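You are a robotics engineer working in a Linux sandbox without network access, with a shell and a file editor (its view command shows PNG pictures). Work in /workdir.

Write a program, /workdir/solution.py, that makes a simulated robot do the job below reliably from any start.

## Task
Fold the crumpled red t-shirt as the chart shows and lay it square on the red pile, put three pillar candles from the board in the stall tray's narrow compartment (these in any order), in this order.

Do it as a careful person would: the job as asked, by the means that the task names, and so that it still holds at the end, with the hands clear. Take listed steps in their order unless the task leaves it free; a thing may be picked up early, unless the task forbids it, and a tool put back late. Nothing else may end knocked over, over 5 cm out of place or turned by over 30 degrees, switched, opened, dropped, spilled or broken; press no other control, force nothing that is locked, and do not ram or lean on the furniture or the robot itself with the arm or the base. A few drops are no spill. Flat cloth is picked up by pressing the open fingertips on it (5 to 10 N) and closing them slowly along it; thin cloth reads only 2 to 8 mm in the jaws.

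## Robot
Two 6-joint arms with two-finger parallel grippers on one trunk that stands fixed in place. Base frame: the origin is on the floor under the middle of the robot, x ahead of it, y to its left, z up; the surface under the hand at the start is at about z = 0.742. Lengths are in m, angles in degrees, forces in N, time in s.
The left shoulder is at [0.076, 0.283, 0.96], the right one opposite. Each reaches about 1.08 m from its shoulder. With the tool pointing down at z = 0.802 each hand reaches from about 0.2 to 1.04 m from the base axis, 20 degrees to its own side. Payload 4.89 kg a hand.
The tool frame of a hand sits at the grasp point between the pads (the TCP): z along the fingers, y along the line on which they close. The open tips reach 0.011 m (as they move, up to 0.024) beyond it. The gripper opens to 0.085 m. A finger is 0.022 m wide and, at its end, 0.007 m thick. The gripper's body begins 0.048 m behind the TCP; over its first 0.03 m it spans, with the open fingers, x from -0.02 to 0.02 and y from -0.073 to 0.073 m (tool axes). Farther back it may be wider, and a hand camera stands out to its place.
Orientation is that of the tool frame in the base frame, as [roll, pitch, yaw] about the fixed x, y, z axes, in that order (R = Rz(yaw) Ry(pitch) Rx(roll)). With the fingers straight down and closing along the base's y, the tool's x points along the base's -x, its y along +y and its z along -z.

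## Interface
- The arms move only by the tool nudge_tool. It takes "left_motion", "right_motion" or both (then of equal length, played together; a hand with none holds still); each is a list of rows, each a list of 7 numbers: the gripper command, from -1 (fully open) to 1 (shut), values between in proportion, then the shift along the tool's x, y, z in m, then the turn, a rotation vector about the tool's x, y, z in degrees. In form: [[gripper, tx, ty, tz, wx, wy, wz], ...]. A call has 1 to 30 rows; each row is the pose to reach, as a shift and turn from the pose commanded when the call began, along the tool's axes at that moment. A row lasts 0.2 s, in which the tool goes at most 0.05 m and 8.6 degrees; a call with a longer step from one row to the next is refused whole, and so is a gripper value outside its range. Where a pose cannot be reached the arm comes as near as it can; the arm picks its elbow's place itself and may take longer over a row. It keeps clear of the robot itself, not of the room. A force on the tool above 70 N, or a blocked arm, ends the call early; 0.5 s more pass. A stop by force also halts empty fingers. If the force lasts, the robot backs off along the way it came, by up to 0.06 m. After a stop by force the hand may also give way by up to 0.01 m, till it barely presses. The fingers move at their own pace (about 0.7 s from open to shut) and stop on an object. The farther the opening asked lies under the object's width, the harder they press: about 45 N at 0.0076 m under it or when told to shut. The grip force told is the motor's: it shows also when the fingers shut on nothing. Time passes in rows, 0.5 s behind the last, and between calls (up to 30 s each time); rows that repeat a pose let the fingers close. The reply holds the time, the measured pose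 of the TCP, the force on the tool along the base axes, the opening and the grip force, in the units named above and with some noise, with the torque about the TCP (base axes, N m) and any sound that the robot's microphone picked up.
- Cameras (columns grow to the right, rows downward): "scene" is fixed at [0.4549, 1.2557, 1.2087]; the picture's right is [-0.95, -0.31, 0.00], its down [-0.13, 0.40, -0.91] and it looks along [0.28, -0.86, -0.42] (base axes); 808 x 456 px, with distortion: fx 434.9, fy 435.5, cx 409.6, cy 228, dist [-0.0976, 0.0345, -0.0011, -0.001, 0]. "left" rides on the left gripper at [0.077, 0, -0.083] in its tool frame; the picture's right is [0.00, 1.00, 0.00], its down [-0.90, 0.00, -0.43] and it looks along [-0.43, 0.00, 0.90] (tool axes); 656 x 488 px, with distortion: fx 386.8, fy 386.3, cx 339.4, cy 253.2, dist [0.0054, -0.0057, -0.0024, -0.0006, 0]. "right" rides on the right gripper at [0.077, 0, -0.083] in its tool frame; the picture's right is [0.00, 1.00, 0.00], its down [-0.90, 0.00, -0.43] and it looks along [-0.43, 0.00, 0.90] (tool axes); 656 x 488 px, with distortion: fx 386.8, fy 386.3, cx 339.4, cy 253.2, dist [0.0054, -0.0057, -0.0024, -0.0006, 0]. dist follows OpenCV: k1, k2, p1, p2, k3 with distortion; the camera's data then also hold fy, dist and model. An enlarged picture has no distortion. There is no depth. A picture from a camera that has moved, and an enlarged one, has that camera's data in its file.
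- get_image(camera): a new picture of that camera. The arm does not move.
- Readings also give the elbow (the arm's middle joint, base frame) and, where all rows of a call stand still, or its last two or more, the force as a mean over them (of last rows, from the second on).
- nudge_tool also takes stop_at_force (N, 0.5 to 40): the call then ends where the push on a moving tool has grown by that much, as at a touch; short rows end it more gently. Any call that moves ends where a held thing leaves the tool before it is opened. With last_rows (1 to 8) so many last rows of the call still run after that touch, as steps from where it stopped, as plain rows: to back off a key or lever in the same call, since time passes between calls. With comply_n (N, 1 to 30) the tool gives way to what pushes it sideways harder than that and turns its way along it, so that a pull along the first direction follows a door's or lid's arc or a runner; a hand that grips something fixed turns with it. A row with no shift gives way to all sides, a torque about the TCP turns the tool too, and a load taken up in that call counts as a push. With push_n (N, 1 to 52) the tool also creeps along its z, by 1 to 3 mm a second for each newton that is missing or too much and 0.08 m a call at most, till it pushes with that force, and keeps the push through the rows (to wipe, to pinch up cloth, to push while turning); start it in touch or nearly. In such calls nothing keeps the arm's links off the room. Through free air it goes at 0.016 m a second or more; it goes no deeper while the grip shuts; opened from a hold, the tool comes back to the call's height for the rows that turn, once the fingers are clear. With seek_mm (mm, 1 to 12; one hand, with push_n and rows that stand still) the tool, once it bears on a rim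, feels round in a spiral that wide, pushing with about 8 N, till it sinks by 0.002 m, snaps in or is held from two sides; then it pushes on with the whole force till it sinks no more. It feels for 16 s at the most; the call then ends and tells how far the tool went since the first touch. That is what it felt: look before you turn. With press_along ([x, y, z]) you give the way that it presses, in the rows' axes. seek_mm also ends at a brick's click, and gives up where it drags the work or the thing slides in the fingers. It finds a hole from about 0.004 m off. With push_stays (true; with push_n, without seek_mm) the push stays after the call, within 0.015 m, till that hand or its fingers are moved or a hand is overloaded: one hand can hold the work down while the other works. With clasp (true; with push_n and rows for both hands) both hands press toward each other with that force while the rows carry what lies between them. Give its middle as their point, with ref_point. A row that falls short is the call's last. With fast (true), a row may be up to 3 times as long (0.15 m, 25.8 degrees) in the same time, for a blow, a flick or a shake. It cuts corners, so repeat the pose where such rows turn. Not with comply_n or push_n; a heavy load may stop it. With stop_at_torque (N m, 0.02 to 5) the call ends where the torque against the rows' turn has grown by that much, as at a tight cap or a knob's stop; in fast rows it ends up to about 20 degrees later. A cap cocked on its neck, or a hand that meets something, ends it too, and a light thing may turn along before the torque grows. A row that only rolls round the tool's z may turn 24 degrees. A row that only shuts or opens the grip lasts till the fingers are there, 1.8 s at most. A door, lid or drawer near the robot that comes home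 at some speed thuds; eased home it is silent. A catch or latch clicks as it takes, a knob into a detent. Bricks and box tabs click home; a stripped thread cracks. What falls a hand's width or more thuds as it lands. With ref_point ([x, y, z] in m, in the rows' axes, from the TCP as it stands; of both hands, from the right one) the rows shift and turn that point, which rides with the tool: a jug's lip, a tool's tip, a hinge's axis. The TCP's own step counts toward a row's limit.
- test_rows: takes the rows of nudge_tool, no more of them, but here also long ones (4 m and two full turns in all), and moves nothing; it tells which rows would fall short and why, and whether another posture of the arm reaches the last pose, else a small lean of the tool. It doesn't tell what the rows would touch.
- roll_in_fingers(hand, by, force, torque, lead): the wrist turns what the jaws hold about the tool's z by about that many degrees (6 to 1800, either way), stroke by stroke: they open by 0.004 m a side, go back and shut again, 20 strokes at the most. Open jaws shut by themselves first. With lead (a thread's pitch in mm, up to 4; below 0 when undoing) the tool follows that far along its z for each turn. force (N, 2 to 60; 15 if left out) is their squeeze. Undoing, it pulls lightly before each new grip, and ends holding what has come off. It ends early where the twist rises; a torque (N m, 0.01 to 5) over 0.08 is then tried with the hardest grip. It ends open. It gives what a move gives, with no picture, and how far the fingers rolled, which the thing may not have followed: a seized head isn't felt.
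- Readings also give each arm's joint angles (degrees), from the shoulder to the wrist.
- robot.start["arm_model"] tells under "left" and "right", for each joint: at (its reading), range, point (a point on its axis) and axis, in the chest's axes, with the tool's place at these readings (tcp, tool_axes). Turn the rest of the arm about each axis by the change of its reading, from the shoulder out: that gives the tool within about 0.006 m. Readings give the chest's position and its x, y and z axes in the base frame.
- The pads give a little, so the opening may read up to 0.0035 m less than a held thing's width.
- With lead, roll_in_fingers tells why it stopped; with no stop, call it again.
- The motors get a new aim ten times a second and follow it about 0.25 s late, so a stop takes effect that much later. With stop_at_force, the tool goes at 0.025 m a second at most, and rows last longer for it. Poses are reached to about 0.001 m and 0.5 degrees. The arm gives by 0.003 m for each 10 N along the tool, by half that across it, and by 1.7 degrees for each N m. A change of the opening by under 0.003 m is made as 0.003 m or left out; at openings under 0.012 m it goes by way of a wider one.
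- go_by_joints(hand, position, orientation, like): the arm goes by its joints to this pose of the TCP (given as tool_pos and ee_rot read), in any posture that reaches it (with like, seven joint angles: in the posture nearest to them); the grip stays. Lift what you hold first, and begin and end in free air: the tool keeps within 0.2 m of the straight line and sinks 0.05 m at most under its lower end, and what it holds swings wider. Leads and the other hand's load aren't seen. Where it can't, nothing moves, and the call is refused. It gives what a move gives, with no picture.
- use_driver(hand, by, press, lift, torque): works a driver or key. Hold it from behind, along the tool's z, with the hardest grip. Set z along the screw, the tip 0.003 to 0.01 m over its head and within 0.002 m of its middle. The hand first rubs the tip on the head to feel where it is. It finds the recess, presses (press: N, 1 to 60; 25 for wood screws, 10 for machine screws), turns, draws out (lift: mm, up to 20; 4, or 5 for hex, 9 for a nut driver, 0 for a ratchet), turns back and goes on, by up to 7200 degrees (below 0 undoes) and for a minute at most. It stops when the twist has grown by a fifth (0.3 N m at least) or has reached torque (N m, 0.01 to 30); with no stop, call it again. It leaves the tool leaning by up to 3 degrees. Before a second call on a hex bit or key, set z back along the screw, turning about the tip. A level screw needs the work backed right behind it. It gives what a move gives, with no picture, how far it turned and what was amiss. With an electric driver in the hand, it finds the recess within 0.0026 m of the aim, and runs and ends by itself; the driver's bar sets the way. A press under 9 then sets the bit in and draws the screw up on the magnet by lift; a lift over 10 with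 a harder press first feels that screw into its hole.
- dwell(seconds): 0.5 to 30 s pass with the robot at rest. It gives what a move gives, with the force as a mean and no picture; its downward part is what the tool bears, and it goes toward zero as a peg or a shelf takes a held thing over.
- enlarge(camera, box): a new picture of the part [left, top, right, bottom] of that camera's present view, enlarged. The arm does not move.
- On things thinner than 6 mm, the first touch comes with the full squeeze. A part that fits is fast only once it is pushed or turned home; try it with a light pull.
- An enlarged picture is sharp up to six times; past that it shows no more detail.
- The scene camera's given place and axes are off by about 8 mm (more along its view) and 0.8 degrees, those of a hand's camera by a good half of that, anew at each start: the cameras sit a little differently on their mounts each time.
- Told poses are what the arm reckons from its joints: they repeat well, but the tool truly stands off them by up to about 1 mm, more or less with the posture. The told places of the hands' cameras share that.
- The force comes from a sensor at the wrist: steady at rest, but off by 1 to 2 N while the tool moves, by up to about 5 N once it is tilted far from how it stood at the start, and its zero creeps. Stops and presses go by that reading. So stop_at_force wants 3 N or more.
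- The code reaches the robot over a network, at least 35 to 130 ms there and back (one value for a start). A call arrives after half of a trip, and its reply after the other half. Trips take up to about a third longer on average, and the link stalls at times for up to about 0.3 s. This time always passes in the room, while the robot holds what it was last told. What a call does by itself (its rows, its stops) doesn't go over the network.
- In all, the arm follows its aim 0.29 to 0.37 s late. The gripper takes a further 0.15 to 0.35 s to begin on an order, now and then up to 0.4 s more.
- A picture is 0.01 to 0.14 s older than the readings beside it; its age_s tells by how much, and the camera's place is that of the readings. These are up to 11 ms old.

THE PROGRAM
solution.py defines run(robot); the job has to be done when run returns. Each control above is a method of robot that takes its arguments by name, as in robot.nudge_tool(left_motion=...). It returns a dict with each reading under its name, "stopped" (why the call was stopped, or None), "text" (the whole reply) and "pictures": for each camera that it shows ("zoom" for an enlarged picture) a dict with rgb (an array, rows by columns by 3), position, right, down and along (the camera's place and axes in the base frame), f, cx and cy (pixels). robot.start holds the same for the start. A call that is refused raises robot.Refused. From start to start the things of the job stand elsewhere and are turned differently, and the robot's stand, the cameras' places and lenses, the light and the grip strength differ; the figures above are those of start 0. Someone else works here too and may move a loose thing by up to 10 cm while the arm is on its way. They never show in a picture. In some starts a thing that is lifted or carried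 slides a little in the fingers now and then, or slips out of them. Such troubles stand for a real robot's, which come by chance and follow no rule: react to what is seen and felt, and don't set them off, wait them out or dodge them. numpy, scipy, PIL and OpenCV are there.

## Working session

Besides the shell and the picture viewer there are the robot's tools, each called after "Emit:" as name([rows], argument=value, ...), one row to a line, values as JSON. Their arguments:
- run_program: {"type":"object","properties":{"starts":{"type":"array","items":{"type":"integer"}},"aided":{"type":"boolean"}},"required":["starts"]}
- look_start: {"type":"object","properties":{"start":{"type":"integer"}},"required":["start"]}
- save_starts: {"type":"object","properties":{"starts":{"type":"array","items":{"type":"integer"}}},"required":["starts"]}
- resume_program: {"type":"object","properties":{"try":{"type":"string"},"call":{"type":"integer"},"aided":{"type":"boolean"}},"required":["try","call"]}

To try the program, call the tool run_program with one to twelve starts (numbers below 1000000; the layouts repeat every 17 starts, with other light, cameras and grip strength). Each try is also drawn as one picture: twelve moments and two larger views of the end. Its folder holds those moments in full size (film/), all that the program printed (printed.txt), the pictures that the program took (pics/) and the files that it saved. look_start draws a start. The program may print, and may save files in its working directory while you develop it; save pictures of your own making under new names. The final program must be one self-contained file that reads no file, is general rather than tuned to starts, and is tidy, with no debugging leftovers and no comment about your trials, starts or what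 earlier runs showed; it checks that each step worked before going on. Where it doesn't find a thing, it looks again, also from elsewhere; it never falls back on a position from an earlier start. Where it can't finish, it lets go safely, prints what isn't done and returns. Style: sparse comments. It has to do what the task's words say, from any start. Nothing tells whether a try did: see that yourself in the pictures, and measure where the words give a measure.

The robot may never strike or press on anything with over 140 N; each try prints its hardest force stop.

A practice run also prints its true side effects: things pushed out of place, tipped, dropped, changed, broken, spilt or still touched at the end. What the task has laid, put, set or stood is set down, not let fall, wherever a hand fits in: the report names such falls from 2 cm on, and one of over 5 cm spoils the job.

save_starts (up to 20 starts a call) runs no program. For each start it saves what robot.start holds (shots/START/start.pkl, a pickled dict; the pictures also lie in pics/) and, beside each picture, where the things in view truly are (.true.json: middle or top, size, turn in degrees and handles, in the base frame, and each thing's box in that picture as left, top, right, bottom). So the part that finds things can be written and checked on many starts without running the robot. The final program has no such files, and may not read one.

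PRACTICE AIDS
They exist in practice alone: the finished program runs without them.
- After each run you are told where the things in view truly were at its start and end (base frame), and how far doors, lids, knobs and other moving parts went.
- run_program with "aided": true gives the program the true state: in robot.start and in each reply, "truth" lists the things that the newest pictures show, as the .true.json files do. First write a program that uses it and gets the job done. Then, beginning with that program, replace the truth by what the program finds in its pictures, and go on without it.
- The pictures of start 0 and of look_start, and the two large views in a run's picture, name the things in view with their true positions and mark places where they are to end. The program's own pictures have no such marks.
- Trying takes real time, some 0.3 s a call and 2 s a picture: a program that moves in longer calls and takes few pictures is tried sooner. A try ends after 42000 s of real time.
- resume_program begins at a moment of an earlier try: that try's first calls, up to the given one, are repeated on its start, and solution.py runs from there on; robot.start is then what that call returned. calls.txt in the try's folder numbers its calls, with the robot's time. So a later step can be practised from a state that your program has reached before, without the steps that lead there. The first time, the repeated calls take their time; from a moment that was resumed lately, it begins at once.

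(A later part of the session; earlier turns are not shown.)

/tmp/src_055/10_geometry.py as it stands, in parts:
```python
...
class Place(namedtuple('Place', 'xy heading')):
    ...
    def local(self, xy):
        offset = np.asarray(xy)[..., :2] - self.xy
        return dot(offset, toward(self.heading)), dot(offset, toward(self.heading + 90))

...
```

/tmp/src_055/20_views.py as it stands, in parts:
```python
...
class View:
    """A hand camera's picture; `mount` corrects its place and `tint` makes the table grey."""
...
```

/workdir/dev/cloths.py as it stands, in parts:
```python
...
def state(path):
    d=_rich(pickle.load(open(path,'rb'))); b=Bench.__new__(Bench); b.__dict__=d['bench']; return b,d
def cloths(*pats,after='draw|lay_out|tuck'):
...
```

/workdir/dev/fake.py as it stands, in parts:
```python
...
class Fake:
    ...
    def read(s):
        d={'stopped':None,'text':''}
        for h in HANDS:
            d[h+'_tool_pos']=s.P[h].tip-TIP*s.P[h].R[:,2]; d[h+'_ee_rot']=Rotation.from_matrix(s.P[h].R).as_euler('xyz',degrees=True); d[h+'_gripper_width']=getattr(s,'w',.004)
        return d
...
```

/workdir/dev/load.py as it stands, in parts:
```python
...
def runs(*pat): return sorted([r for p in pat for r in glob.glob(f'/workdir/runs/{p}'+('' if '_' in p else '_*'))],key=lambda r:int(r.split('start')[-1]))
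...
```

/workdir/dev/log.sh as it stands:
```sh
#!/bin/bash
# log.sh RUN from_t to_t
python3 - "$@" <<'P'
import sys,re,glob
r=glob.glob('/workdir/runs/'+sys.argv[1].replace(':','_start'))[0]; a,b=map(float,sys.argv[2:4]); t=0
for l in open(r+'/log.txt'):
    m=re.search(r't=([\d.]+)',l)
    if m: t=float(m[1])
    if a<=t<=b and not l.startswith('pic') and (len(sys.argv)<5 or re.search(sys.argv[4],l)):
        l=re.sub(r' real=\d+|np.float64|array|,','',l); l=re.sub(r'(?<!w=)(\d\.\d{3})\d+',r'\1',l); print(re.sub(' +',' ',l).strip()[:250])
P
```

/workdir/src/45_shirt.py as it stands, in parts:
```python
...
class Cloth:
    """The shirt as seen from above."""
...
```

```bash
cd /workdir && cat > dev/widths.py <<'E'
exec(open('/workdir/dev/cloths.py').read())
for run in sorted(runs(*sys.argv[1:])):
    L=open(run+'/log.txt').read(); steps=[(m[1],int(m[2]),m.start()) for m in re.finditer(r'STEP (\w+) call (\d+)',L)]
    for (a,ca,ia),(b_,cb,ib) in zip(steps,steps[1:]):
        if a!='tuck' or b_ not in('tuck','stack'): continue
        _,da=state(f'{run}/state{ca}.pkl'); b,d=state(f'{run}/state{cb}.pkl')
        P=[pickle.load(open(f'{run}/p{int(n):03d}.pkl','rb')) for n in re.findall(r'pic (\d+) (?:left|right)',L[ia:ib])[-2:]]
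        c=Cloth([View(p,d['mounts'][p['cam']],d['tints'][p['cam']]) for p in P],b); s=d['args'][0]; A,Lf=s.local(c.outline); side=da['args'][1]
        w=lambda k:[int(1000*(k*Lf)[abs(A-x)<.006].max()) for x in (-.04,-.1,-.17,-.235,-.3,-.38,-.45)]
        print(run[14:],'side',side,'drags',(1000*da['args'][2]).round(),'high',int(da['args'][3]),'this',w(side),*(['other',w(-side),'sum',np.add(w(1),w(-1))] if b_=='stack' else []))
E
python3 dev/widths.py 059 062 066 067
```

```text
059_start137 side -1 drags [8. 3.] high 1 this [99, 98, 95, 94, 93, 94, 98]
059_start137 side 1 drags [0. 0.] high 0 this [107, 105, 94, 90, 91, 94, 102] other [100, 102, 99, 100, 100, 99, 99] sum [207 207 193 190 191 193 201]
059_start141 side -1 drags [52. 51.] high 1 this [102, 100, 96, 94, 93, 93, 96]
059_start141 side 1 drags [0. 0.] high 0 this [102, 97, 92, 91, 91, 95, 100] other [99, 98, 94, 91, 89, 87, 88] sum [201 195 186 182 180 182 188]
062_start154 side -1 drags [9. 3.] high 0 this [98, 93, 90, 88, 88, 94, 100]
062_start154 side 1 drags [0. 2.] high 0 this [99, 98, 96, 98, 100, 106, 113]
062_start154 side -1 drags [6. 0.] high 1 this [100, 96, 91, 90, 91, 94, 99]
062_start154 side 1 drags [0. 2.] high 0 this [97, 96, 94, 95, 96, 100, 101] other [98, 97, 96, 96, 96, 98, 100] sum [195 193 190 191 192 198 201]
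066_start173 side 1 drags [9. 0.] high 0 this [98, 94, 90, 88, 88, 97, 101]
066_start173 side -1 drags [15. 14.] high 0 this [93, 91, 83, 81, 82, 84, 93] other [84, 85, 82, 81, 81, 88, 91] sum [177 176 165 162 163 172 184]
066_start177 side -1 drags [0. 0.] high 1 this [98, 90, 83, 78, 81, 89, 98]
066_start177 side 1 drags [0. 0.] high 0 this [92, 89, 86, 85, 87, 89, 93] other [89, 85, 81, 84, 85, 91, 95] sum [181 174 167 169 172 180 188]
066_start179 side -1 drags [9. 6.] high 1 this [95, 91, 89, 90, 90, 93, 97]
066_start179 side 1 drags [0. 0.] high 0 this [96, 95, 90, 89, 90, 93, 96] other [90, 96, 95, 94, 93, 93, 96] sum [186 191 185 183 183 186 192]
066_start182 side -1 drags [5. 0.] high 1 this [96, 91, 86, 86, 87, 87, 95]
066_start182 side 1 drags [26. 31.] high 0 this [97, 95, 89, 88, 88, 90, 99] other [94, 96, 95, 94, 93, 94, 94] sum [191 191 184 182 181 184 193]
067_start172 side -1 drags [25.  0.] high 0 this [96, 92, 88, 87, 87, 89, 98]
067_start172 side 1 drags [0. 1.] high 0 this [97, 99, 93, 90, 88, 95, 101] other [97, 96, 93, 93, 95, 93, 89] sum [194 195 186 183 183 188 190]
067_start176 side -1 drags [51. 44.] high 1 this [97, 84, 74, 67, 60, 51, 44]
067_start176 side 1 drags [17. 25.] high 1 this [98, 95, 91, 90, 90, 90, 93]
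067_start176 side -1 drags [0. 0.] high 0 this [93, 91, 88, 88, 90, 92, 95] other [90, 86, 87, 89, 90, 93, 95] sum [183 177 175 177 180 185 190]
```

```bash
cd /workdir && dev/log.sh 067:184 0 281 'trail/pinch\]|unfurl/draw\]|far_end/pinch\]|draw/release' | cut -c1-170 | awk '!/w=0.0(39|40)/'; grep -B4 "STEP unfurl" runs/067_start184/log.txt | grep ^pic | cut -c1-250; dev/log.sh 067:186 180 352 'trail/pinch\]|unfurl/draw\]|far_end/pinch\]|draw/release' | cut -c1-170| awk '!/w=0.0(39|40)/'; grep -B4 "STEP unfurl" runs/067_start186/log.txt | grep ^pic | cut -c1-250
```

```text
[unfurl/trail/pinch] t=68.2 r: p=[1.000 -0.493 0.762] F=[-0.72 -0.07 6.37] w=0.0072
[unfurl/take_far_end/pinch] t=97.6 l: p=[0.879 -0.082 0.759] F=[-1.77 -0.37 6.96] w=0.0032
[spread/unfurl/draw] t=106.4 l: p=[1.007 0.112 0.992] F=[-1.1 -1.9 2.1] w=0.0032 r: p=[0.962 -0.277 1.314] F=[-1.3 1.9 -3.5] w=0.0064 stopped in row 21 (right hand): the 
[unfurl/trail/pinch] t=162.1 r: p=[0.75 -0.010 0.754] F=[-0.4 -0.15 4.36] w=0.04
[unfurl/trail/pinch] t=164.6 r: p=[0.749 -0.010 0.755] F=[-0.77 -0.27 5.89] w=0.0036
[unfurl/take_far_end/pinch] t=185.8 l: p=[0.672 -0.086 0.756] F=[0.1 0.7 1.4] w=0.04 stopped in row 13 (left hand): the force on the tool changed by as much as was asked;
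[unfurl/take_far_end/pinch] t=187.3 l: p=[0.672 -0.087 0.755] F=[-0.39 0.77 4.85] w=0.04
[unfurl/take_far_end/pinch] t=189.8 l: p=[0.673 -0.087 0.757] F=[-1.05 1.16 6.32] w=0.004
[spread/unfurl/draw] t=197.5 l: p=[1.003 0.112 0.991] F=[-0.8 -2.6 1.8] w=0.004 r: p=[0.964 -0.251 1.291] F=[-1.7 2.5 -4.2] w=0.0032 stopped in row 14 (right hand): the f
[unfurl/draw/release] t=205.3 l: p=[0.834 0.130 0.910] F=[-0.4 -0.6 0.4] w=0.0501 r: p=[0.541 -0.187 0.926] F=[-1.3 0.2 -1.5] w=0.0504
[unfurl/trail/pinch] t=228.9 r: p=[0.976 -0.109 0.758] F=[-1.34 -1.31 5.78] w=0.004
[unfurl/take_far_end/pinch] t=250.2 l: p=[0.870 -0.02 0.755] F=[0.1 0.1 1.8] w=0.04 stopped in row 13 (left hand): the force on the tool changed by as much as was asked; 
[unfurl/take_far_end/pinch] t=251.6 l: p=[0.870 -0.020 0.755] F=[-0.99 1.4 4.16] w=0.04
[unfurl/take_far_end/pinch] t=257.5 l: p=[0.870 -0.020 0.757] F=[-1.81 0.63 6.01] w=0.0044
[spread/unfurl/draw] t=267.4 l: p=[1.007 0.115 0.991] F=[-1.7 -2.7 1.8] w=0.0044 r: p=[0.956 -0.329 1.359] F=[-1.3 3.0 -4.2] w=0.0036
[unfurl/draw/release] t=275.7 l: p=[0.836 0.129 0.911] F=[-0.8 -0.5 -0.5] w=0.0497 r: p=[0.468 -0.260 0.930] F=[-0.5 0.5 -2.2] w=0.0504
pic 9 right survey/see_candles/overlook {'own_corners': [[1.092, -0.607, 0.737], [1.006, -0.457, 0.737], [1.136, -0.464, 0.737], [1.128, -0.549, 0.736]], 'neck': [1.137, -0.461, 0.737], 'top_z': 0.794}
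pic 10 right place_shirt/fold_sides/spread/find_shirt/see_cloth/overlook {'own_corners': [[1.092, -0.607, 0.737], [1.006, -0.457, 0.737], [1.136, -0.464, 0.737], [1.128, -0.549, 0.736]], 'neck': [1.137, -0.461, 0.737], 'top_z': 0.794}
pic 17 right place_shirt/fold_sides/spread/find_shirt/see_cloth/overlook {'own_corners': [[0.933, -0.166, 0.745], [0.793, -0.194, 0.781], [0.866, -0.213, 0.733], [0.74, -0.015, 0.735]], 'neck': [0.88, -0.021, 0.75], 'top_z': 0.819}
pic 18 right place_shirt/fold_sides/spread/find_shirt/see_cloth/overlook {'own_corners': [[0.933, -0.166, 0.745], [0.793, -0.194, 0.781], [0.866, -0.213, 0.733], [0.74, -0.015, 0.735]], 'neck': [0.88, -0.021, 0.75], 'top_z': 0.819}
pic 23 right place_shirt/fold_sides/spread/see_cloth/overlook {'own_corners': [[0.783, -0.146, 0.733], [0.831, 0.113, 0.736], [0.988, -0.12, 0.735], [0.618, -0.167, 0.64]], 'neck': [0.805, -0.176, 0.753], 'top_z': 0.78}
pic 28 right place_shirt/fold_sides/spread/see_cloth/overlook {'own_corners': [[0.885, 0.145, 0.741], [0.818, -0.137, 0.743], [0.6, -0.175, 0.524], [0.934, -0.178, 0.735]], 'neck': [0.679, -0.287, 0.733], 'top_z': 0.758}
[unfurl/trail/pinch] t=200.6 r: p=[0.415 -0.188 0.771] F=[-0.77 -0.24 6.58] w=0.003
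[unfurl/take_far_end/pinch] t=234.9 l: p=[0.704 0.029 0.770] F=[0.59 -0.75 6.35] w=0.0042
[spread/unfurl/draw] t=245.9 l: p=[0.836 0.284 1.009] F=[0.8 -3.0 2.0] w=0.0042 r: p=[0.825 -0.154 1.377] F=[0.3 1.8 -3.4] w=0.0027
[unfurl/trail/pinch] t=302.4 r: p=[0.691 -0.167 0.771] F=[-1.18 -0.35 5.72] w=0.003
[unfurl/take_far_end/pinch] t=330.4 l: p=[0.612 0.071 0.771] F=[1.72 -0.77 6.3] w=0.0046
[spread/unfurl/draw] t=338.7 l: p=[0.835 0.291 1.007] F=[0.6 -3.7 2.5] w=0.0046 r: p=[0.825 -0.134 1.356] F=[0.5 2.6 -3.4] w=0.0034 stopped in row 20 (right hand): the fo
[unfurl/draw/release] t=347.0 l: p=[0.662 0.290 0.927] F=[1.4 -1.3 0.1] w=0.0502 r: p=[0.350 -0.110 0.944] F=[0.3 -0.2 -0.4] w=0.0505
pic 9 right survey/see_candles/overlook {'own_corners': [[0.882, -0.414, 0.75], [0.788, -0.269, 0.751], [0.918, -0.268, 0.75], [0.915, -0.354, 0.75]], 'neck': [0.919, -0.265, 0.751], 'top_z': 0.808}
pic 10 right place_shirt/fold_sides/spread/find_shirt/see_cloth/overlook {'own_corners': [[0.882, -0.414, 0.75], [0.788, -0.269, 0.751], [0.918, -0.268, 0.75], [0.915, -0.354, 0.75]], 'neck': [0.919, -0.265, 0.751], 'top_z': 0.808}
pic 29 right place_shirt/fold_sides/spread/find_shirt/see_cloth/overlook {'own_corners': [[0.557, -0.034, 0.747], [0.701, -0.178, 0.749], [0.665, -0.094, 0.746], [0.654, 0.164, 0.796]], 'neck': [0.618, 0.139, 0.746], 'top_z': 0.825}
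pic 30 right place_shirt/fold_sides/spread/find_shirt/see_cloth/overlook {'own_corners': [[0.557, -0.034, 0.747], [0.701, -0.178, 0.749], [0.665, -0.094, 0.746], [0.654, 0.164, 0.796]], 'neck': [0.618, 0.139, 0.746], 'top_z': 0.825}
pic 35 left place_shirt/fold_sides/spread/see_cloth/overlook {'own_corners': [[0.628, -0.122, 0.747], [0.362, -0.128, 0.75], [0.682, -0.04, 0.746], [0.771, 0.235, 0.748]], 'neck': [0.704, 0.229, 0.761], 'top_z': 0.776}
```

```bash
cd /workdir && wc -l src/*.py && cat src/10_geometry.py src/20_views.py src/30_arms.py
```

```text
  174 src/10_geometry.py
  119 src/20_views.py
   74 src/30_arms.py
  187 src/40_scene.py
  154 src/45_shirt.py
  216 src/50_layout.py
  115 src/60_routes.py
  121 src/70_worker.py
  248 src/80_folding.py
  156 src/85_stacking.py
  108 src/90_candles.py
 1672 total
"""Fold the red t-shirt, lay it on the pile, then stand three candles in the stall tray.

The chart's folds are made with the shirt face up: sides, sleeves and hem are tucked
under, so the packet has collar and print on top without being turned over.
"""
import contextlib
import itertools
from collections import namedtuple

import cv2
import numpy as np
from scipy import ndimage, optimize
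from scipy.spatial.transform import Rotation

LEFT, RIGHT = HANDS = ('left', 'right')
OTHER = {LEFT: RIGHT, RIGHT: LEFT}
SIDE = {LEFT: 1.0, RIGHT: -1.0}
ARM_BASE = {hand: np.array([0.06, 0.42 * SIDE[hand], 0.96]) for hand in HANDS}
UP = np.array([0.0, 0.0, 1.0])
TIP = 0.024  # shut fingertips beyond the TCP
FULL_OPEN = 0.085

Pose = namedtuple('Pose', 'tip R')


class Setback(Exception):
    """A step did not work."""


# ---------------------------------------------------------------- geometry

def length(v):
    return np.linalg.norm(v, axis=-1)


def unit(v):
    v = np.asarray(v, float)
    return v / (length(v)[..., None] + 1e-12)


def dot(a, b):
    return (a * b).sum(-1)


def nearest(xy, spots):
    return length(np.asarray(xy)[..., None, :2] - np.reshape(spots, (-1, 2))).min(-1, initial=9.0)


def toward(degrees):
    return np.stack([np.cos(np.radians(degrees)), np.sin(np.radians(degrees))], -1)


def bearing(v):
    return np.degrees(np.arctan2(v[..., 1], v[..., 0]))


def wrap(degrees, period=360):
    return (degrees + period / 2) % period - period / 2


def at_height(xy, z):
    xy = np.asarray(xy, float)[..., :2]
    return np.concatenate([xy, np.zeros_like(xy[..., :1]) + np.asarray(z)[..., None]], -1)


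def turned(rotvec):
    rotvec = np.asarray(rotvec, float)
    matrices = Rotation.from_rotvec(rotvec.reshape(-1, 3), degrees=True).as_matrix()
    return matrices.reshape(rotvec.shape + (3,))


def turn_between(R0, R1):
    return Rotation.from_matrix(R0.T @ R1).as_rotvec(degrees=True)


def tool(yaw, ahead=0.0, aside=0.0):
    """Fingers down, closing across `yaw`, their tips leaning ahead along it and to its left."""
    yaw, ahead, aside = np.broadcast_arrays(yaw, ahead, aside)
    lean = turned(np.stack([aside, -ahead, 0 * yaw], -1))
    return turned(yaw[..., None] * UP) @ lean @ np.diag([-1.0, 1.0, -1.0])


class Place(namedtuple('Place', 'xy heading')):
    """A frame on the table; its own coordinates are (ahead, left)."""

    def point(self, ahead, left=0.0):
        return (self.xy + np.asarray(ahead)[..., None] * toward(self.heading)
                + np.asarray(left)[..., None] * toward(self.heading + 90))

    def local(self, xy):
        offset = np.asarray(xy)[..., :2] - self.xy
        return dot(offset, toward(self.heading)), dot(offset, toward(self.heading + 90))

    def shifted(self, ahead, left=0.0, turn=0.0):
        return Place(self.point(ahead, left), self.heading + turn)


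def between(left, right):
    """The place that has these two spots at its sides, and how far they are from it."""
    return Place((left + right) / 2, wrap(bearing(left - right) - 90)), length(left - right) / 2


# ---------------------------------------------------------------- arm model

BALL_RADII = np.array([0.02, 0.045, 0.025, 0.025, 0.028, 0.046, 0.045, 0.049, 0.056, 0.066,
                       0.066, 0.054, 0.054, 0.054, 0.054, 0.109, 0.092, 0.064, 0.06])
PARK = {hand: Pose(np.array([0.37, 0.48 * SIDE[hand], 1.15]), tool(0)) for hand in HANDS}


def outward(hand, xy):
    return bearing(np.asarray(xy)[..., :2] - ARM_BASE[hand][:2])


def distance_from(hand, xy):
    return length(np.asarray(xy)[..., :2] - ARM_BASE[hand][:2])


def nearer_hand(xy):
    return min(HANDS, key=lambda hand: abs(distance_from(hand, xy) - 0.6))


def posture(hand, pose):
    """Azimuth, reach and height of the wrist, then its pitch, bend and roll."""
    x, y, z = np.moveaxis(pose.R, -1, 0)
    wrist = pose.tip - 0.266 * z - ARM_BASE[hand]
    offset = np.arcsin(0.134 / np.maximum(length(wrist[..., :2]), 0.134))
    azimuth = bearing(wrist) + SIDE[hand] * np.degrees(offset)
    out, across = at_height(toward(azimuth), 0), at_height(toward(azimuth + 90), 0)
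    link = unit(np.cross(z, across))
    wrist = wrist - 0.1 * link
    angles = np.degrees([np.arctan2(link[..., 2], dot(link, out)),
                         np.arcsin(np.clip(dot(z, across), -1, 1)),
                         np.arctan2(dot(link, y), -dot(link, x))])
    return np.stack([azimuth, dot(wrist, out), wrist[..., 2], *angles], -1)


def pose_of(hand, q):
    out, across = at_height(toward(q[0]), 0), at_height(toward(q[0] + 90), 0)
    (cp, sp), (cb, sb), (cr, sr) = toward(q[3:])
    link = cp * out + sp * UP
    z = cb * np.cross(across, link) + sb * across
    x = -cr * link - sr * np.cross(z, link)
    wrist = ARM_BASE[hand] + q[1] * out + q[2] * UP - 0.134 * SIDE[hand] * across
    return Pose(wrist + 0.1 * link + 0.266 * z, np.stack([x, np.cross(z, x), z], 1))


def arm_shape(hand, pose):
    """Balls that cover hand and forearm, and how far the arm is from its own limits."""
    azimuth, reach, height, pitch, bend, roll = np.moveaxis(posture(hand, pose), -1, 0)
    x, y, z = np.moveaxis(pose.R, -1, 0)
    base, tip = ARM_BASE[hand], pose.tip + 0 * z
    inward = at_height(toward(azimuth - 90 * SIDE[hand]), 0)
    span = np.hypot(reach, height)
    bent = np.clip(span, 0.05, 0.8169)
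    rise = np.arctan2(height, reach) + np.arccos((0.027 + bent ** 2) / (0.85 * bent) - 1e-4)
    elbow = base + 0.425 * at_height(np.cos(rise)[..., None] * toward(azimuth), np.sin(rise))
    wrist = base + at_height(reach[..., None] * toward(azimuth), height)
    body = tip - 0.079 * z
    balls = np.stack([tip - 0.022 * z, body, body + 0.04 * y, body - 0.04 * y,
                      tip - 0.114 * z + 0.082 * x, tip - 0.144 * z, tip - 0.204 * z, tip - 0.28 * z,
                      wrist + 0.134 * inward, wrist + 0.07 * inward, wrist - 0.02 * inward,
                      *[wrist + f * (elbow - wrist) for f in (0.2, 0.4, 0.6, 0.8)],
                      *[elbow + 0.138 * inward + f * (base - elbow) for f in (0, 0.17, 0.36, 0.58)]], -2)
    off_stand = length(np.maximum(balls[..., :11, ::2] - (0.2, 0.8), 0)).min(-1) - 0.06
    margin = np.minimum.reduce([0.809 - span, span - 0.21, reach - 0.08, off_stand,
                                length(tip - 0.266 * z - base) - 0.3,
                                (165 - abs(roll)) / 500, (65 - abs(bend)) / 500,
                                (85 - abs(pitch - 40)) / 500])
    return balls, margin


def arms_gap(balls, others):
    apart = length(balls[..., :, None, :] - others[..., None, :, :])
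    return (apart - BALL_RADII[:, None] - BALL_RADII).min((-1, -2))


# ---------------------------------------------------------------- pictures

class Grid:
    """Square cells about a place; rows run ahead and columns to the left."""

    def __init__(self, place, ahead, left, cell):
        self.place, self.cell = place.shifted(-ahead, -left), cell
        self.shape = round(2 * ahead / cell) + 1, round(2 * left / cell) + 1
        self.xy = self.place.point(*np.indices(self.shape) * cell)

    def index(self, xy):
        return np.stack(self.place.local(xy)) / self.cell

    def sample(self, image, xy):
        index = self.index(xy)
        values = ndimage.map_coordinates(image, index.reshape(2, -1), float, 1, 'nearest')
        return values.reshape(index.shape[1:])

    def depth(self, mask):
        """Distance to the mask's outline, positive inside."""
        inside, outside = (ndimage.distance_transform_edt(m) for m in (mask, ~mask))
        return self.cell * np.where(mask, inside - 0.5, 0.5 - outside)

    def outline(self, mask):
        """Anticlockwise, seen from above."""
        contours = cv2.findContours(mask.astype(np.uint8), cv2.RETR_EXTERNAL, cv2.CHAIN_APPROX_NONE)[0]
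        columns, rows = max(contours, key=len)[:, 0].T
        return self.xy[rows, columns]


Colours = namedtuple('Colours', 'shown light warm table wood red')


class View:
    """A hand camera's picture; `mount` corrects its place and `tint` makes the table grey."""

    def __init__(self, picture, mount=np.zeros(6), tint=np.ones(3)):
        self.rgb, self.tint = picture['rgb'], tint
        self.K = np.array([[picture['f'], 0, picture['cx']],
                           [0, picture.get('fy', picture['f']), picture['cy']], [0, 0, 1]])
        self.dist = np.array(picture.get('dist', np.zeros(5)), float)
        axes = np.stack([picture['right'], picture['down'], picture['along']], 1)
        self.eye = picture['position'] + axes @ mount[:3]
        self.axes = axes @ turned(mount[3:])

    def project(self, points):
        x, y, z = np.moveaxis((points - self.eye) @ self.axes, -1, 0)
        x, y = x / np.maximum(z, 1e-3), y / np.maximum(z, 1e-3)
        r2 = x * x + y * y
        k1, k2, p1, p2, k3 = self.dist
        gain = 1 + r2 * (k1 + r2 * (k2 + r2 * k3))
        bent = np.stack([x * gain + 2 * p1 * x * y + p2 * (r2 + 2 * x * x),
                         y * gain + 2 * p2 * x * y + p1 * (r2 + 2 * y * y)], -1)
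        return np.where(r2[..., None] < 2, bent * self.K.diagonal()[:2] + self.K[:2, 2], -1e3)

    def bearings(self, pixels):
        flat = cv2.undistortPoints(np.array(pixels, float).reshape(-1, 1, 2), self.K, self.dist)
        return unit(at_height(flat[:, 0], 1))

    def shows(self, points):
        """Inside the picture and clear of the open fingers."""
        u, v = np.moveaxis(self.project(points), -1, 0)
        rows, columns = self.rgb.shape[:2]
        fingers = (v > 0.61 * rows) & (abs(u - self.K[0, 2]) > 0.17 * columns)
        return (u > 1) & (u < columns - 2) & (v > 1) & (v < 0.9 * rows) & ~fingers

    def colours(self, points):
        pixels = self.project(points).astype(np.float32)
        smooth = cv2.GaussianBlur(self.rgb.astype(np.float32), (0, 0), 0.6)
        r, g, b = np.moveaxis((cv2.remap(smooth, pixels, None, cv2.INTER_LINEAR) + 4) / self.tint, -1, 0)
        warm, blue, shown = np.log(r / g), np.log(b / g), self.shows(points)
        return Colours(shown, g, warm,
                       shown & (abs(warm) < 0.035) & (abs(blue) < 0.04) & (g > 65) & (g < 240),
                       shown & (warm > 0.08) & (blue < -0.1) & (warm < -2.2 * blue) & (g > 30),
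                       shown & (warm > 0.4) & (warm > -2.2 * blue) & (r > 30))


def table_tint(pictures):
    """The commonest tint among the bright pixels."""
    pixels = np.concatenate([cv2.blur(p['rgb'], (5, 5))[::4, ::4].reshape(-1, 3) for p in pictures]) + 4.0
    bright = pixels[pixels[:, 1] > max(125, np.median(pixels[:, 1]))]
    tints = bright / bright[:, 1:2]
    tint = np.median(tints, 0)
    return np.median(tints[length(tints - tint) < 0.03], 0)


def fit_mounts(shots):
    """Correct both cameras' mounts so that rays to matched features meet."""
    sift, seen = cv2.SIFT_create(contrastThreshold=0.015), []
    for hand, picture in shots:
        view = View(picture)
        keys, codes = sift.detectAndCompute(cv2.cvtColor(view.rgb, cv2.COLOR_RGB2GRAY), None)
        if len(keys) > 20:
            rays = view.bearings(np.array([key.pt for key in keys]) - 0.25)
            keep = view.shows(view.eye + rays @ view.axes.T)
            seen.append((HANDS.index(hand), view, rays[keep], codes[keep]))
    pairs = []
    for a, b in itertools.combinations(seen, 2):
        matches = [(m[0].queryIdx, m[0].trainIdx) for m in cv2.BFMatcher().knnMatch(a[3], b[3], k=2)
                   if len(m) == 2 and m[0].distance < 0.75 * m[1].distance]
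        if len(matches) >= 6:
            pairs.append([(s[0], s[1], s[2][list(picks)]) for s, picks in zip((a, b), zip(*matches))])
    spread = np.array([0.004] * 3 + [0.4] * 3)

    def misses(x, scale):
        mounts, errors = x.reshape(2, 6) * spread, [x]
        for pair in pairs:
            a, b = (rays @ (view.axes @ turned(mounts[i, 3:])).T for i, view, rays in pair)
            base = unit(np.subtract(*(view.eye + view.axes @ mounts[i, :3] for i, view, _ in pair)))
            miss = np.cross(a, b) @ base / np.hypot(length(np.cross(a, base)), length(np.cross(b, base)))
            errors.append(np.tanh(miss / scale))
        return np.concatenate(errors)

    x = np.zeros(12)
    for scale in (0.015, 0.005, 0.0015):
        x = optimize.least_squares(misses, x, args=(scale,), max_nfev=20).x
    return dict(zip(HANDS, x.reshape(2, 6) * spread))


# ---------------------------------------------------------------- moving

Step = namedtuple('Step', 'path opening speed rows', defaults=((), None, 0.2, 1))


def blend(a, b, share):
    return Pose(a.tip + share * (b.tip - a.tip), a.R @ turned(share * turn_between(a.R, b.R)))


def moved(poses, shift):
    return {hand: Pose(pose.tip + shift, pose.R) for hand, pose in poses.items()}


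class Arms:
    def __init__(self, robot):
        self.robot, self.reading = robot, robot.start
        self.opening = {hand: self.width(hand) for hand in HANDS}

    def pose(self, hand):
        R = Rotation.from_euler('xyz', self.reading[hand + '_ee_rot'], degrees=True).as_matrix()
        return Pose(self.reading[hand + '_tool_pos'] + TIP * R[:, 2], R)

    def poses(self, hands=HANDS):
        return {hand: self.pose(hand) for hand in hands}

    def width(self, hand):
        return self.reading[hand + '_gripper_width']

    def grips(self, hand):
        return self.width(hand) > self.opening[hand] + (0.003 if self.opening[hand] else 0.0008)

    def motion(self, rows):
        motion = {}
        for hand, now in self.poses(rows[0][0]).items():
            motion[hand + '_motion'] = [
                [float(np.clip(1 - 2 * opening[hand] / FULL_OPEN, -1, 1))]
                + (now.R.T @ (poses[hand].tip - TIP * poses[hand].R[:, 2] - now.tip) + TIP * UP).tolist()
                + turn_between(now.R, poses[hand].R).tolist() for poses, opening in rows]
        return motion

    def move(self, hands, *steps, **options):
        """Play the steps; tell whether a touch that was asked for ended them."""
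        rows, poses, opening = [], self.poses(hands), self.opening
        for step in steps:
            if step.opening is not None:
                opening = {**opening, **dict.fromkeys(hands, step.opening)}
            path = [poses] + [{**poses, **stop} for stop in step.path or [{}]]
            times = np.cumsum([0] + [
                1e-6 + max(max(length(b[h].tip - a[h].tip) / step.speed,
                               length(turn_between(a[h].R, b[h].R)) / (190 * step.speed)) for h in hands)
                for a, b in zip(path, path[1:])])
            count = max(step.rows, int(np.ceil(times[-1] / 0.2)))
            for at in np.interp(np.linspace(0, times[-1], count + 1)[1:], times, range(len(path))):
                i = min(int(at), len(path) - 2)
                rows.append(({h: blend(path[i][h], path[i + 1][h], at - i) for h in hands}, opening))
            poses = path[-1]
        for i in range(0, len(rows), 30):
            self.reading = self.robot.nudge_tool(**self.motion(rows[i:i + 30]), **options)
            self.opening = rows[i:i + 30][-1][1]
            stopped = self.reading['stopped']
            if stopped and 'stop_at_force' in options:
                return True
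            if stopped:
                raise Setback(stopped)
        if 'push_n' not in options and self.short_of(poses):
            self.reading = self.robot.dwell(seconds=0.6)
            if self.short_of(poses):
                raise Setback('a pose was not reached')
        return False

    def short_of(self, poses):
        return any(length(self.pose(hand).tip - pose.tip) > 0.012 for hand, pose in poses.items())
```

```bash
cd /workdir && cat src/40_scene.py src/45_shirt.py
```

```text
# ---------------------------------------------------------------- things on the table

TRAY_HALF = (0.182, 0.122)
TRAY_RIM = 0.022
RIM_WIDTH = 0.006
COMPARTMENT = -0.144  # ahead of the tray's middle
NEAR_RIM = -0.179
PILE_TOP = 0.047
CANDLE_RADIUS = 0.0235
CANDLE_HEIGHT = 0.075
BOARD_TOP = 0.006
SHELF_DEPTH = 0.32  # of the shelves on the wall behind the table
SHELF_HEIGHT = 0.69
LOW_SHELF_DEPTH = 0.25
ROOM = Grid(Place(np.array([0.85, 0.1]), 0), 0.75, 1.1, 0.005)

Box = namedtuple('Box', 'place ahead left')
Stall = namedtuple('Stall', 'tray pile')


def tidy(mask, cells=1):
    return ndimage.binary_opening(ndimage.binary_closing(mask, iterations=cells), iterations=cells)


def blob(mask, weight):
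    """The connected part of the mask that holds the most weight."""
    labels, count = ndimage.label(mask)
    sums = ndimage.sum(weight, labels, np.arange(1, count + 1))
    return labels == 1 + np.argmax(sums) if count and max(sums) > 0 else np.zeros_like(mask)


def hull(mask):
    corners = cv2.convexHull(np.int32(np.argwhere(mask)[:, ::-1]))
    return cv2.fillConvexPoly(np.zeros(mask.shape, np.uint8), corners, 1) > 0


def outside(box, xy):
    ahead, left = box.place.local(xy)
    return np.maximum(abs(ahead) - box.ahead, abs(left) - box.left)


def fit_box(outline, heading=None):
    """The box along most of an outline; it heads along its longer side unless told."""
    middle, size, angle = cv2.minAreaRect(np.float32(outline))
    if heading is None:
        heading = angle + 90 * (size[1] > size[0])
    quarters = round((heading - angle) / 90)
    start = [*middle, angle + 90 * quarters, *np.roll(size, quarters) / 2]
    x = optimize.least_squares(lambda x: outside(Box(Place(x[:2], x[2]), *x[3:]), outline), start,
                               loss='soft_l1', f_scale=0.001, x_scale=[1, 1, 400, 1, 1]).x
    return Box(Place(x[:2], x[2]), *x[3:])


def agreed(views, grid, z, test, share=0.49):
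    """The cells that pass the test in more than this share of the views that show them."""
    colours = [view.colours(at_height(grid.xy, z)) for view in views]
    return sum(test(c).astype(int) for c in colours) > share * sum(c.shown.astype(int) for c in colours)


def find_stall(views, grid, table_z, allowed):
    def filled(z, test):
        return ndimage.binary_fill_holes(tidy(agreed(views, grid, table_z + z, test), 2))

    wood = agreed(views, grid, table_z + TRAY_RIM, lambda c: c.wood)
    solid = filled(0.002, lambda c: c.wood | c.red) & filled(TRAY_RIM, lambda c: c.wood | c.red)
    tray = blob(tidy(solid & allowed, 3), wood)
    red = tray & filled(0.03, lambda c: c.red) & filled(0.04, lambda c: c.red)
    pile = blob(red, red)
    if pile.sum() * grid.cell ** 2 < 0.03 or (tray & ~pile).sum() * grid.cell ** 2 < 0.005:
        return None
    place = fit_box(grid.outline(hull(tray))).place
    heading = wrap(place.heading + 180 * (place.local(grid.xy[pile].mean(0))[0] < 0))
    covered = filled(0.002, lambda c: c.red) | filled(TRAY_RIM, lambda c: c.red)
    whole = blob(solid & allowed & (grid.depth(hull(tray)) > -0.02), tray)
    rim = grid.outline(whole)
    rim = rim[(grid.sample(grid.depth(covered), rim) < -0.004)
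              & (grid.sample(grid.depth(hull(tidy(whole & ~covered))), rim) < 0.002 + grid.cell)]
    if len(rim) * grid.cell < 0.2:
        return None
    box = fit_box(rim, heading)
    if abs(box.left - TRAY_HALF[1]) > 0.012 or box.ahead > TRAY_HALF[0] + 0.012:
        return None
    # The pile may hide the far rim.
    place = box.place.shifted(np.subtract(*TRAY_HALF) + box.left - box.ahead)
    return Stall(place, fit_box(grid.outline(pile), place.heading))


def find_candles(view, grid, top_z):
    """Middles of the bright discs of a candle's width at this height."""
    colours = view.colours(at_height(grid.xy, top_z))
    white = np.float32(np.log(colours.light) - 3 * abs(colours.warm - 0.08))
    middle, contrasts = ndimage.median_filter(white, 7), []
    for spoke in toward(np.arange(0, 360, 15)) / grid.cell:
        inner, outer = (ndimage.shift(white, -spoke * radius, order=1, mode='nearest')
                        for radius in (CANDLE_RADIUS - 0.0055, CANDLE_RADIUS + 0.003))
        contrasts.append(np.clip(inner - outer, -0.12, 0.12 * (inner > middle - 0.35)) / 0.12)
    table = np.median(colours.light[colours.table]) if colours.table.any() else 150
    score = np.mean(contrasts, 0) * (middle > np.log(0.8 * table))
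    score[(grid.depth(colours.shown) < CANDLE_RADIUS) | ndimage.median_filter(colours.wood, 9)] = 0
    labels, count = ndimage.label(score > 0.78)
    return [np.average(grid.xy[labels == i], 0, score[labels == i] - 0.78)
            for i in range(1, count + 1) if score[labels == i].max() > 0.9]


def distinct(spots):
    return [xy for i, xy in enumerate(spots) if nearest(xy, spots[:i]) > 1.5 * CANDLE_RADIUS]


def bare_table(views, z):
    bare = np.any([tidy(view.colours(at_height(ROOM.xy, z)).table, 2) for view in views], 0)
    if not bare.any():
        raise Setback('the table was not found')
    return blob(bare, bare)


class Bench:
    """What is known of the table: its top, what stands on it and how high."""

    def __init__(self, views, z):
        self.z = z
        bare = bare_table(views, z)
        self.top = top = fit_box(ROOM.outline(hull(bare)))
        back = -np.sign(top.place.local(np.zeros(2))[1]) * top.left
        self.shelves = Box(top.place.shifted(0, back), top.ahead, SHELF_DEPTH)
        self.stall = find_stall(views, ROOM, z, self.inside(ROOM.xy) > 0.005)
        if self.stall is None:
            raise Setback('the stall tray was not found')
        things = (agreed(views, ROOM, z, lambda c: c.shown) & hull(bare) & ~bare
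                  & (outside(Box(self.stall.tray, *TRAY_HALF), ROOM.xy) > 0.015))
        things = ndimage.binary_fill_holes(tidy(things, 2))
        things &= ROOM.depth(tidy(things, 4)) > -0.015
        red = tidy(agreed(views, ROOM, z + 0.02, lambda c: c.red), 2)
        shirt = blob(red & things, red)
        if not shirt.any():
            raise Setback('the shirt was not found')
        self.shirt = self.heap = ROOM.xy[shirt].mean(0)
        fine, off_red = Grid(Place(np.array([0.65, 0.0]), 0), 0.5, 0.8, 0.0025), -ROOM.depth(red)
        tops = [xy for view in views for xy in find_candles(view, fine, z + BOARD_TOP + CANDLE_HEIGHT)]
        tops = [xy for xy in tops if self.inside(xy) > -0.04 and ROOM.sample(off_red, xy) > 0.04]
        if not tops:
            raise Setback('the candles were not found')
        self.candles = distinct(max(([xy for xy in tops if length(xy - one) < 0.2] for one in tops), key=len))
        self.board = np.mean(self.candles, 0)
        # Unknown things are taken to be about as tall as they are wide.
        unknown = np.clip(2.5 * ROOM.depth(things), 0, 0.3) * (length(ROOM.xy - self.shirt) > 0.21)
        self.relief = things * np.where(nearest(ROOM.xy, self.candles) < 0.06, BOARD_TOP, np.maximum(unknown, 0.038))
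        self.update()

    def update(self, **changes):
        vars(self).update(changes)
        relief = np.where(nearest(ROOM.xy, self.candles) < CANDLE_RADIUS, BOARD_TOP + CANDLE_HEIGHT, self.relief)
        self.room, self.tall_room = -ROOM.depth(relief > 0), -ROOM.depth(relief > 0.04)
        heights = np.maximum.reduce([relief, TRAY_RIM * (self.off_tray(ROOM.xy) < 0),
                                     (PILE_TOP + 0.02) * (outside(self.stall.pile, ROOM.xy) < 0)])
        self.heights = self.z + ndimage.maximum_filter(heights, 5)

    def inside(self, xy):
        return -outside(self.top, xy)

    def off_tray(self, xy):
        return outside(Box(self.stall.tray, *TRAY_HALF), xy)

    def off_things(self, xy):
        return ROOM.sample(self.room, xy)

    def off_tall(self, xy):
        return ROOM.sample(self.tall_room, xy)

    def clear(self, xy):
        return np.minimum(self.off_things(xy), self.off_tray(xy))

    def highest(self, xy):
        return ROOM.sample(self.heights, xy).max() - self.z

    def off_shelves(self, xy):
        return abs(self.shelves.place.local(xy)[1]) - self.shelves.left

    def headroom(self, balls):
        """Each ball's distance from what is under it, and from the shelves, which hang lower beside the table."""
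        underside = np.vstack([-UP, at_height(0.75 * toward(np.arange(0, 360, 72)), -0.66)])
        points = balls[..., None, :] + BALL_RADII[:, None, None] * underside
        along, out = map(abs, self.shelves.place.local(balls))
        shelves = np.minimum(np.maximum(out - SHELF_DEPTH, self.z + SHELF_HEIGHT - balls[..., 2]),
                             np.maximum(out - LOW_SHELF_DEPTH, self.shelves.ahead - along))
        return np.minimum((points[..., 2] - ROOM.sample(self.heights, points)).min(-1), shelves - BALL_RADII)


# ---------------------------------------------------------------- the shirt's shape
# Its frame lies between the collar's two corners and heads from hem to collar.

HEM = -0.472
PRINT = -0.163
DIAGONAL = 0.566  # from a hem corner to the other side's sleeve tip
SLEEVE_TIP = (-0.11, 0.255)
BODY = 0.172  # half widths
FOLDED = 0.096
FOLD_LINE = 0.087
SHOULDER = (-0.062, 0.14)
TUCK_GRIPS = (-0.06, -0.44)
TUCK_DRAG = 0.03
WAIST = -0.235
WAIST_GRIP = 0.057
PACKET = 0.12  # half length


def polyline(*corners, step=0.03):
    return np.concatenate([np.linspace(a, b, int(length(np.subtract(b, a)) / step) + 2)
                           for a, b in zip(corners, corners[1:])])


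def mirrored(points):
    return np.concatenate([points, points * (1, -1)])


def patch(back, front, half_width, step=0.065):
    """Points all over a rectangle, as (ahead, left)."""
    axes = [np.linspace(a, b, int((b - a) / step) + 2) for a, b in ((back, front), (-half_width, half_width))]
    return np.reshape(np.meshgrid(*axes), (2, -1))


SLEEVE = polyline((-0.042, 0.157), SLEEVE_TIP, (-0.2, 0.195))
COLLAR = mirrored(polyline((-0.026, 0), (-0.022, 0.028), (-0.002, 0.054), (-0.042, 0.15), step=0.012))
TRUNK = mirrored(polyline((-0.24, BODY), (HEM, BODY), (HEM, 0)))

# Where to take the shoulders, left and right: on the table and in the flat shirt's frame.
Collar = namedtuple('Collar', 'place grips spots')


def silhouette(tucked, untidy):
    points = np.concatenate([COLLAR, TRUNK, *(SLEEVE * (1, side) for side in tucked)])
    for side in tucked:
        points[side * points[:, 1] > FOLDED, 1] = side * FOLDED
    for side in untidy:
        points = points[side * points[:, 1] < (0.08 if -side in untidy else 0.01)]
    return points


class Cloth:
    """The shirt as seen from above."""

    def __init__(self, views, bench, on_pile=False):
        self.bench = bench
        self.grid = grid = Grid(Place(bench.shirt, 0), 0.5, 0.5, 0.002)
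        red = agreed(views, grid, bench.z + 0.005 + (PILE_TOP + 0.013) * on_pile, lambda c: c.red, 0.9)
        red &= (on_pile | (bench.off_tray(grid.xy) > -0.005)) & (bench.off_tall(grid.xy) > -0.03)
        self.mask = ndimage.binary_fill_holes(blob(tidy(red), red))
        if self.mask.sum() * grid.cell ** 2 < 0.012:
            raise Setback('the shirt was not found')
        self.middle = grid.xy[self.mask].mean(0)
        self.depths = grid.depth(self.mask)
        self.outline = grid.outline(self.mask)
        self.printed = grid.xy[~red & (self.depths > 0.015)]

    def depth(self, xy):
        return self.grid.sample(self.depths, xy)

    def misses(self, place, shape):
        points = place.point(*shape.T)
        return self.depth(points) * (self.bench.off_tray(points) > 0) * (self.bench.inside(points) > 0)

    def flat(self, near, tucked=(), untidy=()):
        """The shirt's place, if its outline is that of a flat one with these sides tucked."""
        shape = silhouette(tucked, untidy)
        place = near.shifted(*optimize.least_squares(lambda x: self.misses(near.shifted(*x), shape), np.zeros(3),
                                                     loss='soft_l1', f_scale=0.002, x_scale=[0.01, 0.01, 3]).x)
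        misses, printed = abs(self.misses(place, shape)), self.print_place(place)
        if printed and np.any(abs(np.subtract(place.local(printed.xy), (PRINT, 0))) > (0.015, 0.025)):
            return None
        return place if np.quantile(misses, 0.8) < 0.015 and misses.max() < 0.04 else None

    def neat(self, shirt, side, tucked):
        """Whether a side has its shoulder whole, and its sleeve either open or all hidden."""
        shoulder = COLLAR[abs(side * COLLAR[:, 1] - 0.05) < 0.04]
        if abs(self.misses(shirt, shoulder) - 0.002).max() > 0.014:
            return False
        if not tucked:
            return self.depth(shirt.point(-0.12, side * 0.18)) > 0
        ahead, left = shirt.local(self.outline)
        return np.max([ahead, HEM - 0.015 - ahead, side * left - FOLDED], 0)[side * left > 0].max() < 0.018

    def fit(self, near, tucked=()):
        """The flat shirt's place and its untidy sides."""
        last = tucked[-1] if tucked else 1
        for untidy in ([], [last], [-last], [1, -1]):
            shirt = self.flat(near, tucked, untidy)
            if shirt and all(self.neat(shirt, side, side in tucked) for side in (1, -1) if side not in untidy):
                return shirt, untidy
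        return None, []

    def print_place(self, shirt):
        ahead, left = shirt.local(self.printed)
        points = self.printed[(abs(ahead - PRINT) < 0.1) & (abs(left) < 0.08)]
        if len(points) * self.grid.cell ** 2 < 0.001:
            return None
        middle = Place(points.mean(0), shirt.heading)
        ahead, left = middle.local(points)
        flame, text = ahead > ahead.max() - 0.035, ahead < ahead.min() + 0.022
        aside = left[flame].mean() - np.quantile(left[text], [0.02, 0.98]).mean()
        return middle.shifted(0, 0, np.degrees(np.arctan2(aside, ahead[flame].mean() - ahead[text].mean())))

    def collar(self, expected=None):
        """Two corners of the outline with a hollow between them and a shoulder to either side."""
        line = ndimage.gaussian_filter1d(self.outline, 1.0, 0, mode='wrap')
        arc = np.cumsum(length(line - np.roll(line, 1, 0)))

        def at(s):
            return np.stack([np.interp(s, arc, part, period=arc[-1]) for part in line.T], -1)

        middle, half = (part.reshape(-1, 1) for part in np.meshgrid(arc, np.arange(0.05, 0.072, 0.002)))
        sides = np.array([SIDE[hand] for hand in HANDS])
        ends = middle + half * sides
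        tips, shoulders = at(ends), at(ends + 0.095 * sides)
        across = tips[:, :1] - tips[:, 1:]
        place = Place(tips.mean(1, keepdims=True), bearing(across) - 90)
        turns = wrap(bearing(at(ends + 0.015) - tips) - bearing(tips - at(ends - 0.015)))
        drop, width = place.local(shoulders)
        misfit = (np.hstack([(length(across) - 0.112) / 0.01, (place.local(at(middle))[0] + 0.02) / 0.009,
                             np.minimum(turns - 70, 0) / 14, (drop + 0.04) / 0.025,
                             (width * sides - 0.14) / 0.012]) ** 2).sum(1)
        if expected:
            off = np.hstack([length(place.xy - expected.xy) / 0.05, wrap(place.heading - expected.heading) / 15])
            misfit += np.minimum(dot(off, off) - 11, 0)
        best = misfit.argmin()
        self.misfit = misfit[best]
        if misfit[best] > 9:
            return None
        place = Place(place.xy[best, 0], wrap(place.heading[best, 0]))
        # A grip moves toward the collar to keep on the cloth and off other things.
        inward = np.linspace(0, 0.06, 5)[:, None]
        grips = at(ends[best] + (0.095 - inward) * sides) - 0.024 * toward(place.heading + 10 * sides)
        fit = (np.minimum(self.bench.clear(grips), self.bench.inside(grips)) > 0.024) & (self.depth(grips) > 0.006)
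        spots = SHOULDER + inward[fit.argmax(0)] * toward(-67)
        return Collar(place, grips[fit.argmax(0), [0, 1]] if fit.any(0).all() else None, spots * [(1, 1), (1, -1)])

    def corners(self):
        """For each point of the outline, the way into the cloth and how blunt it is there."""
        cells = self.grid.xy[::2, ::2][self.mask[::2, ::2]]
        near = length(self.outline[:, None] - cells) < 0.045
        return unit(near @ cells / near.sum(1)[:, None] - self.outline), near.sum(1) / 400
```

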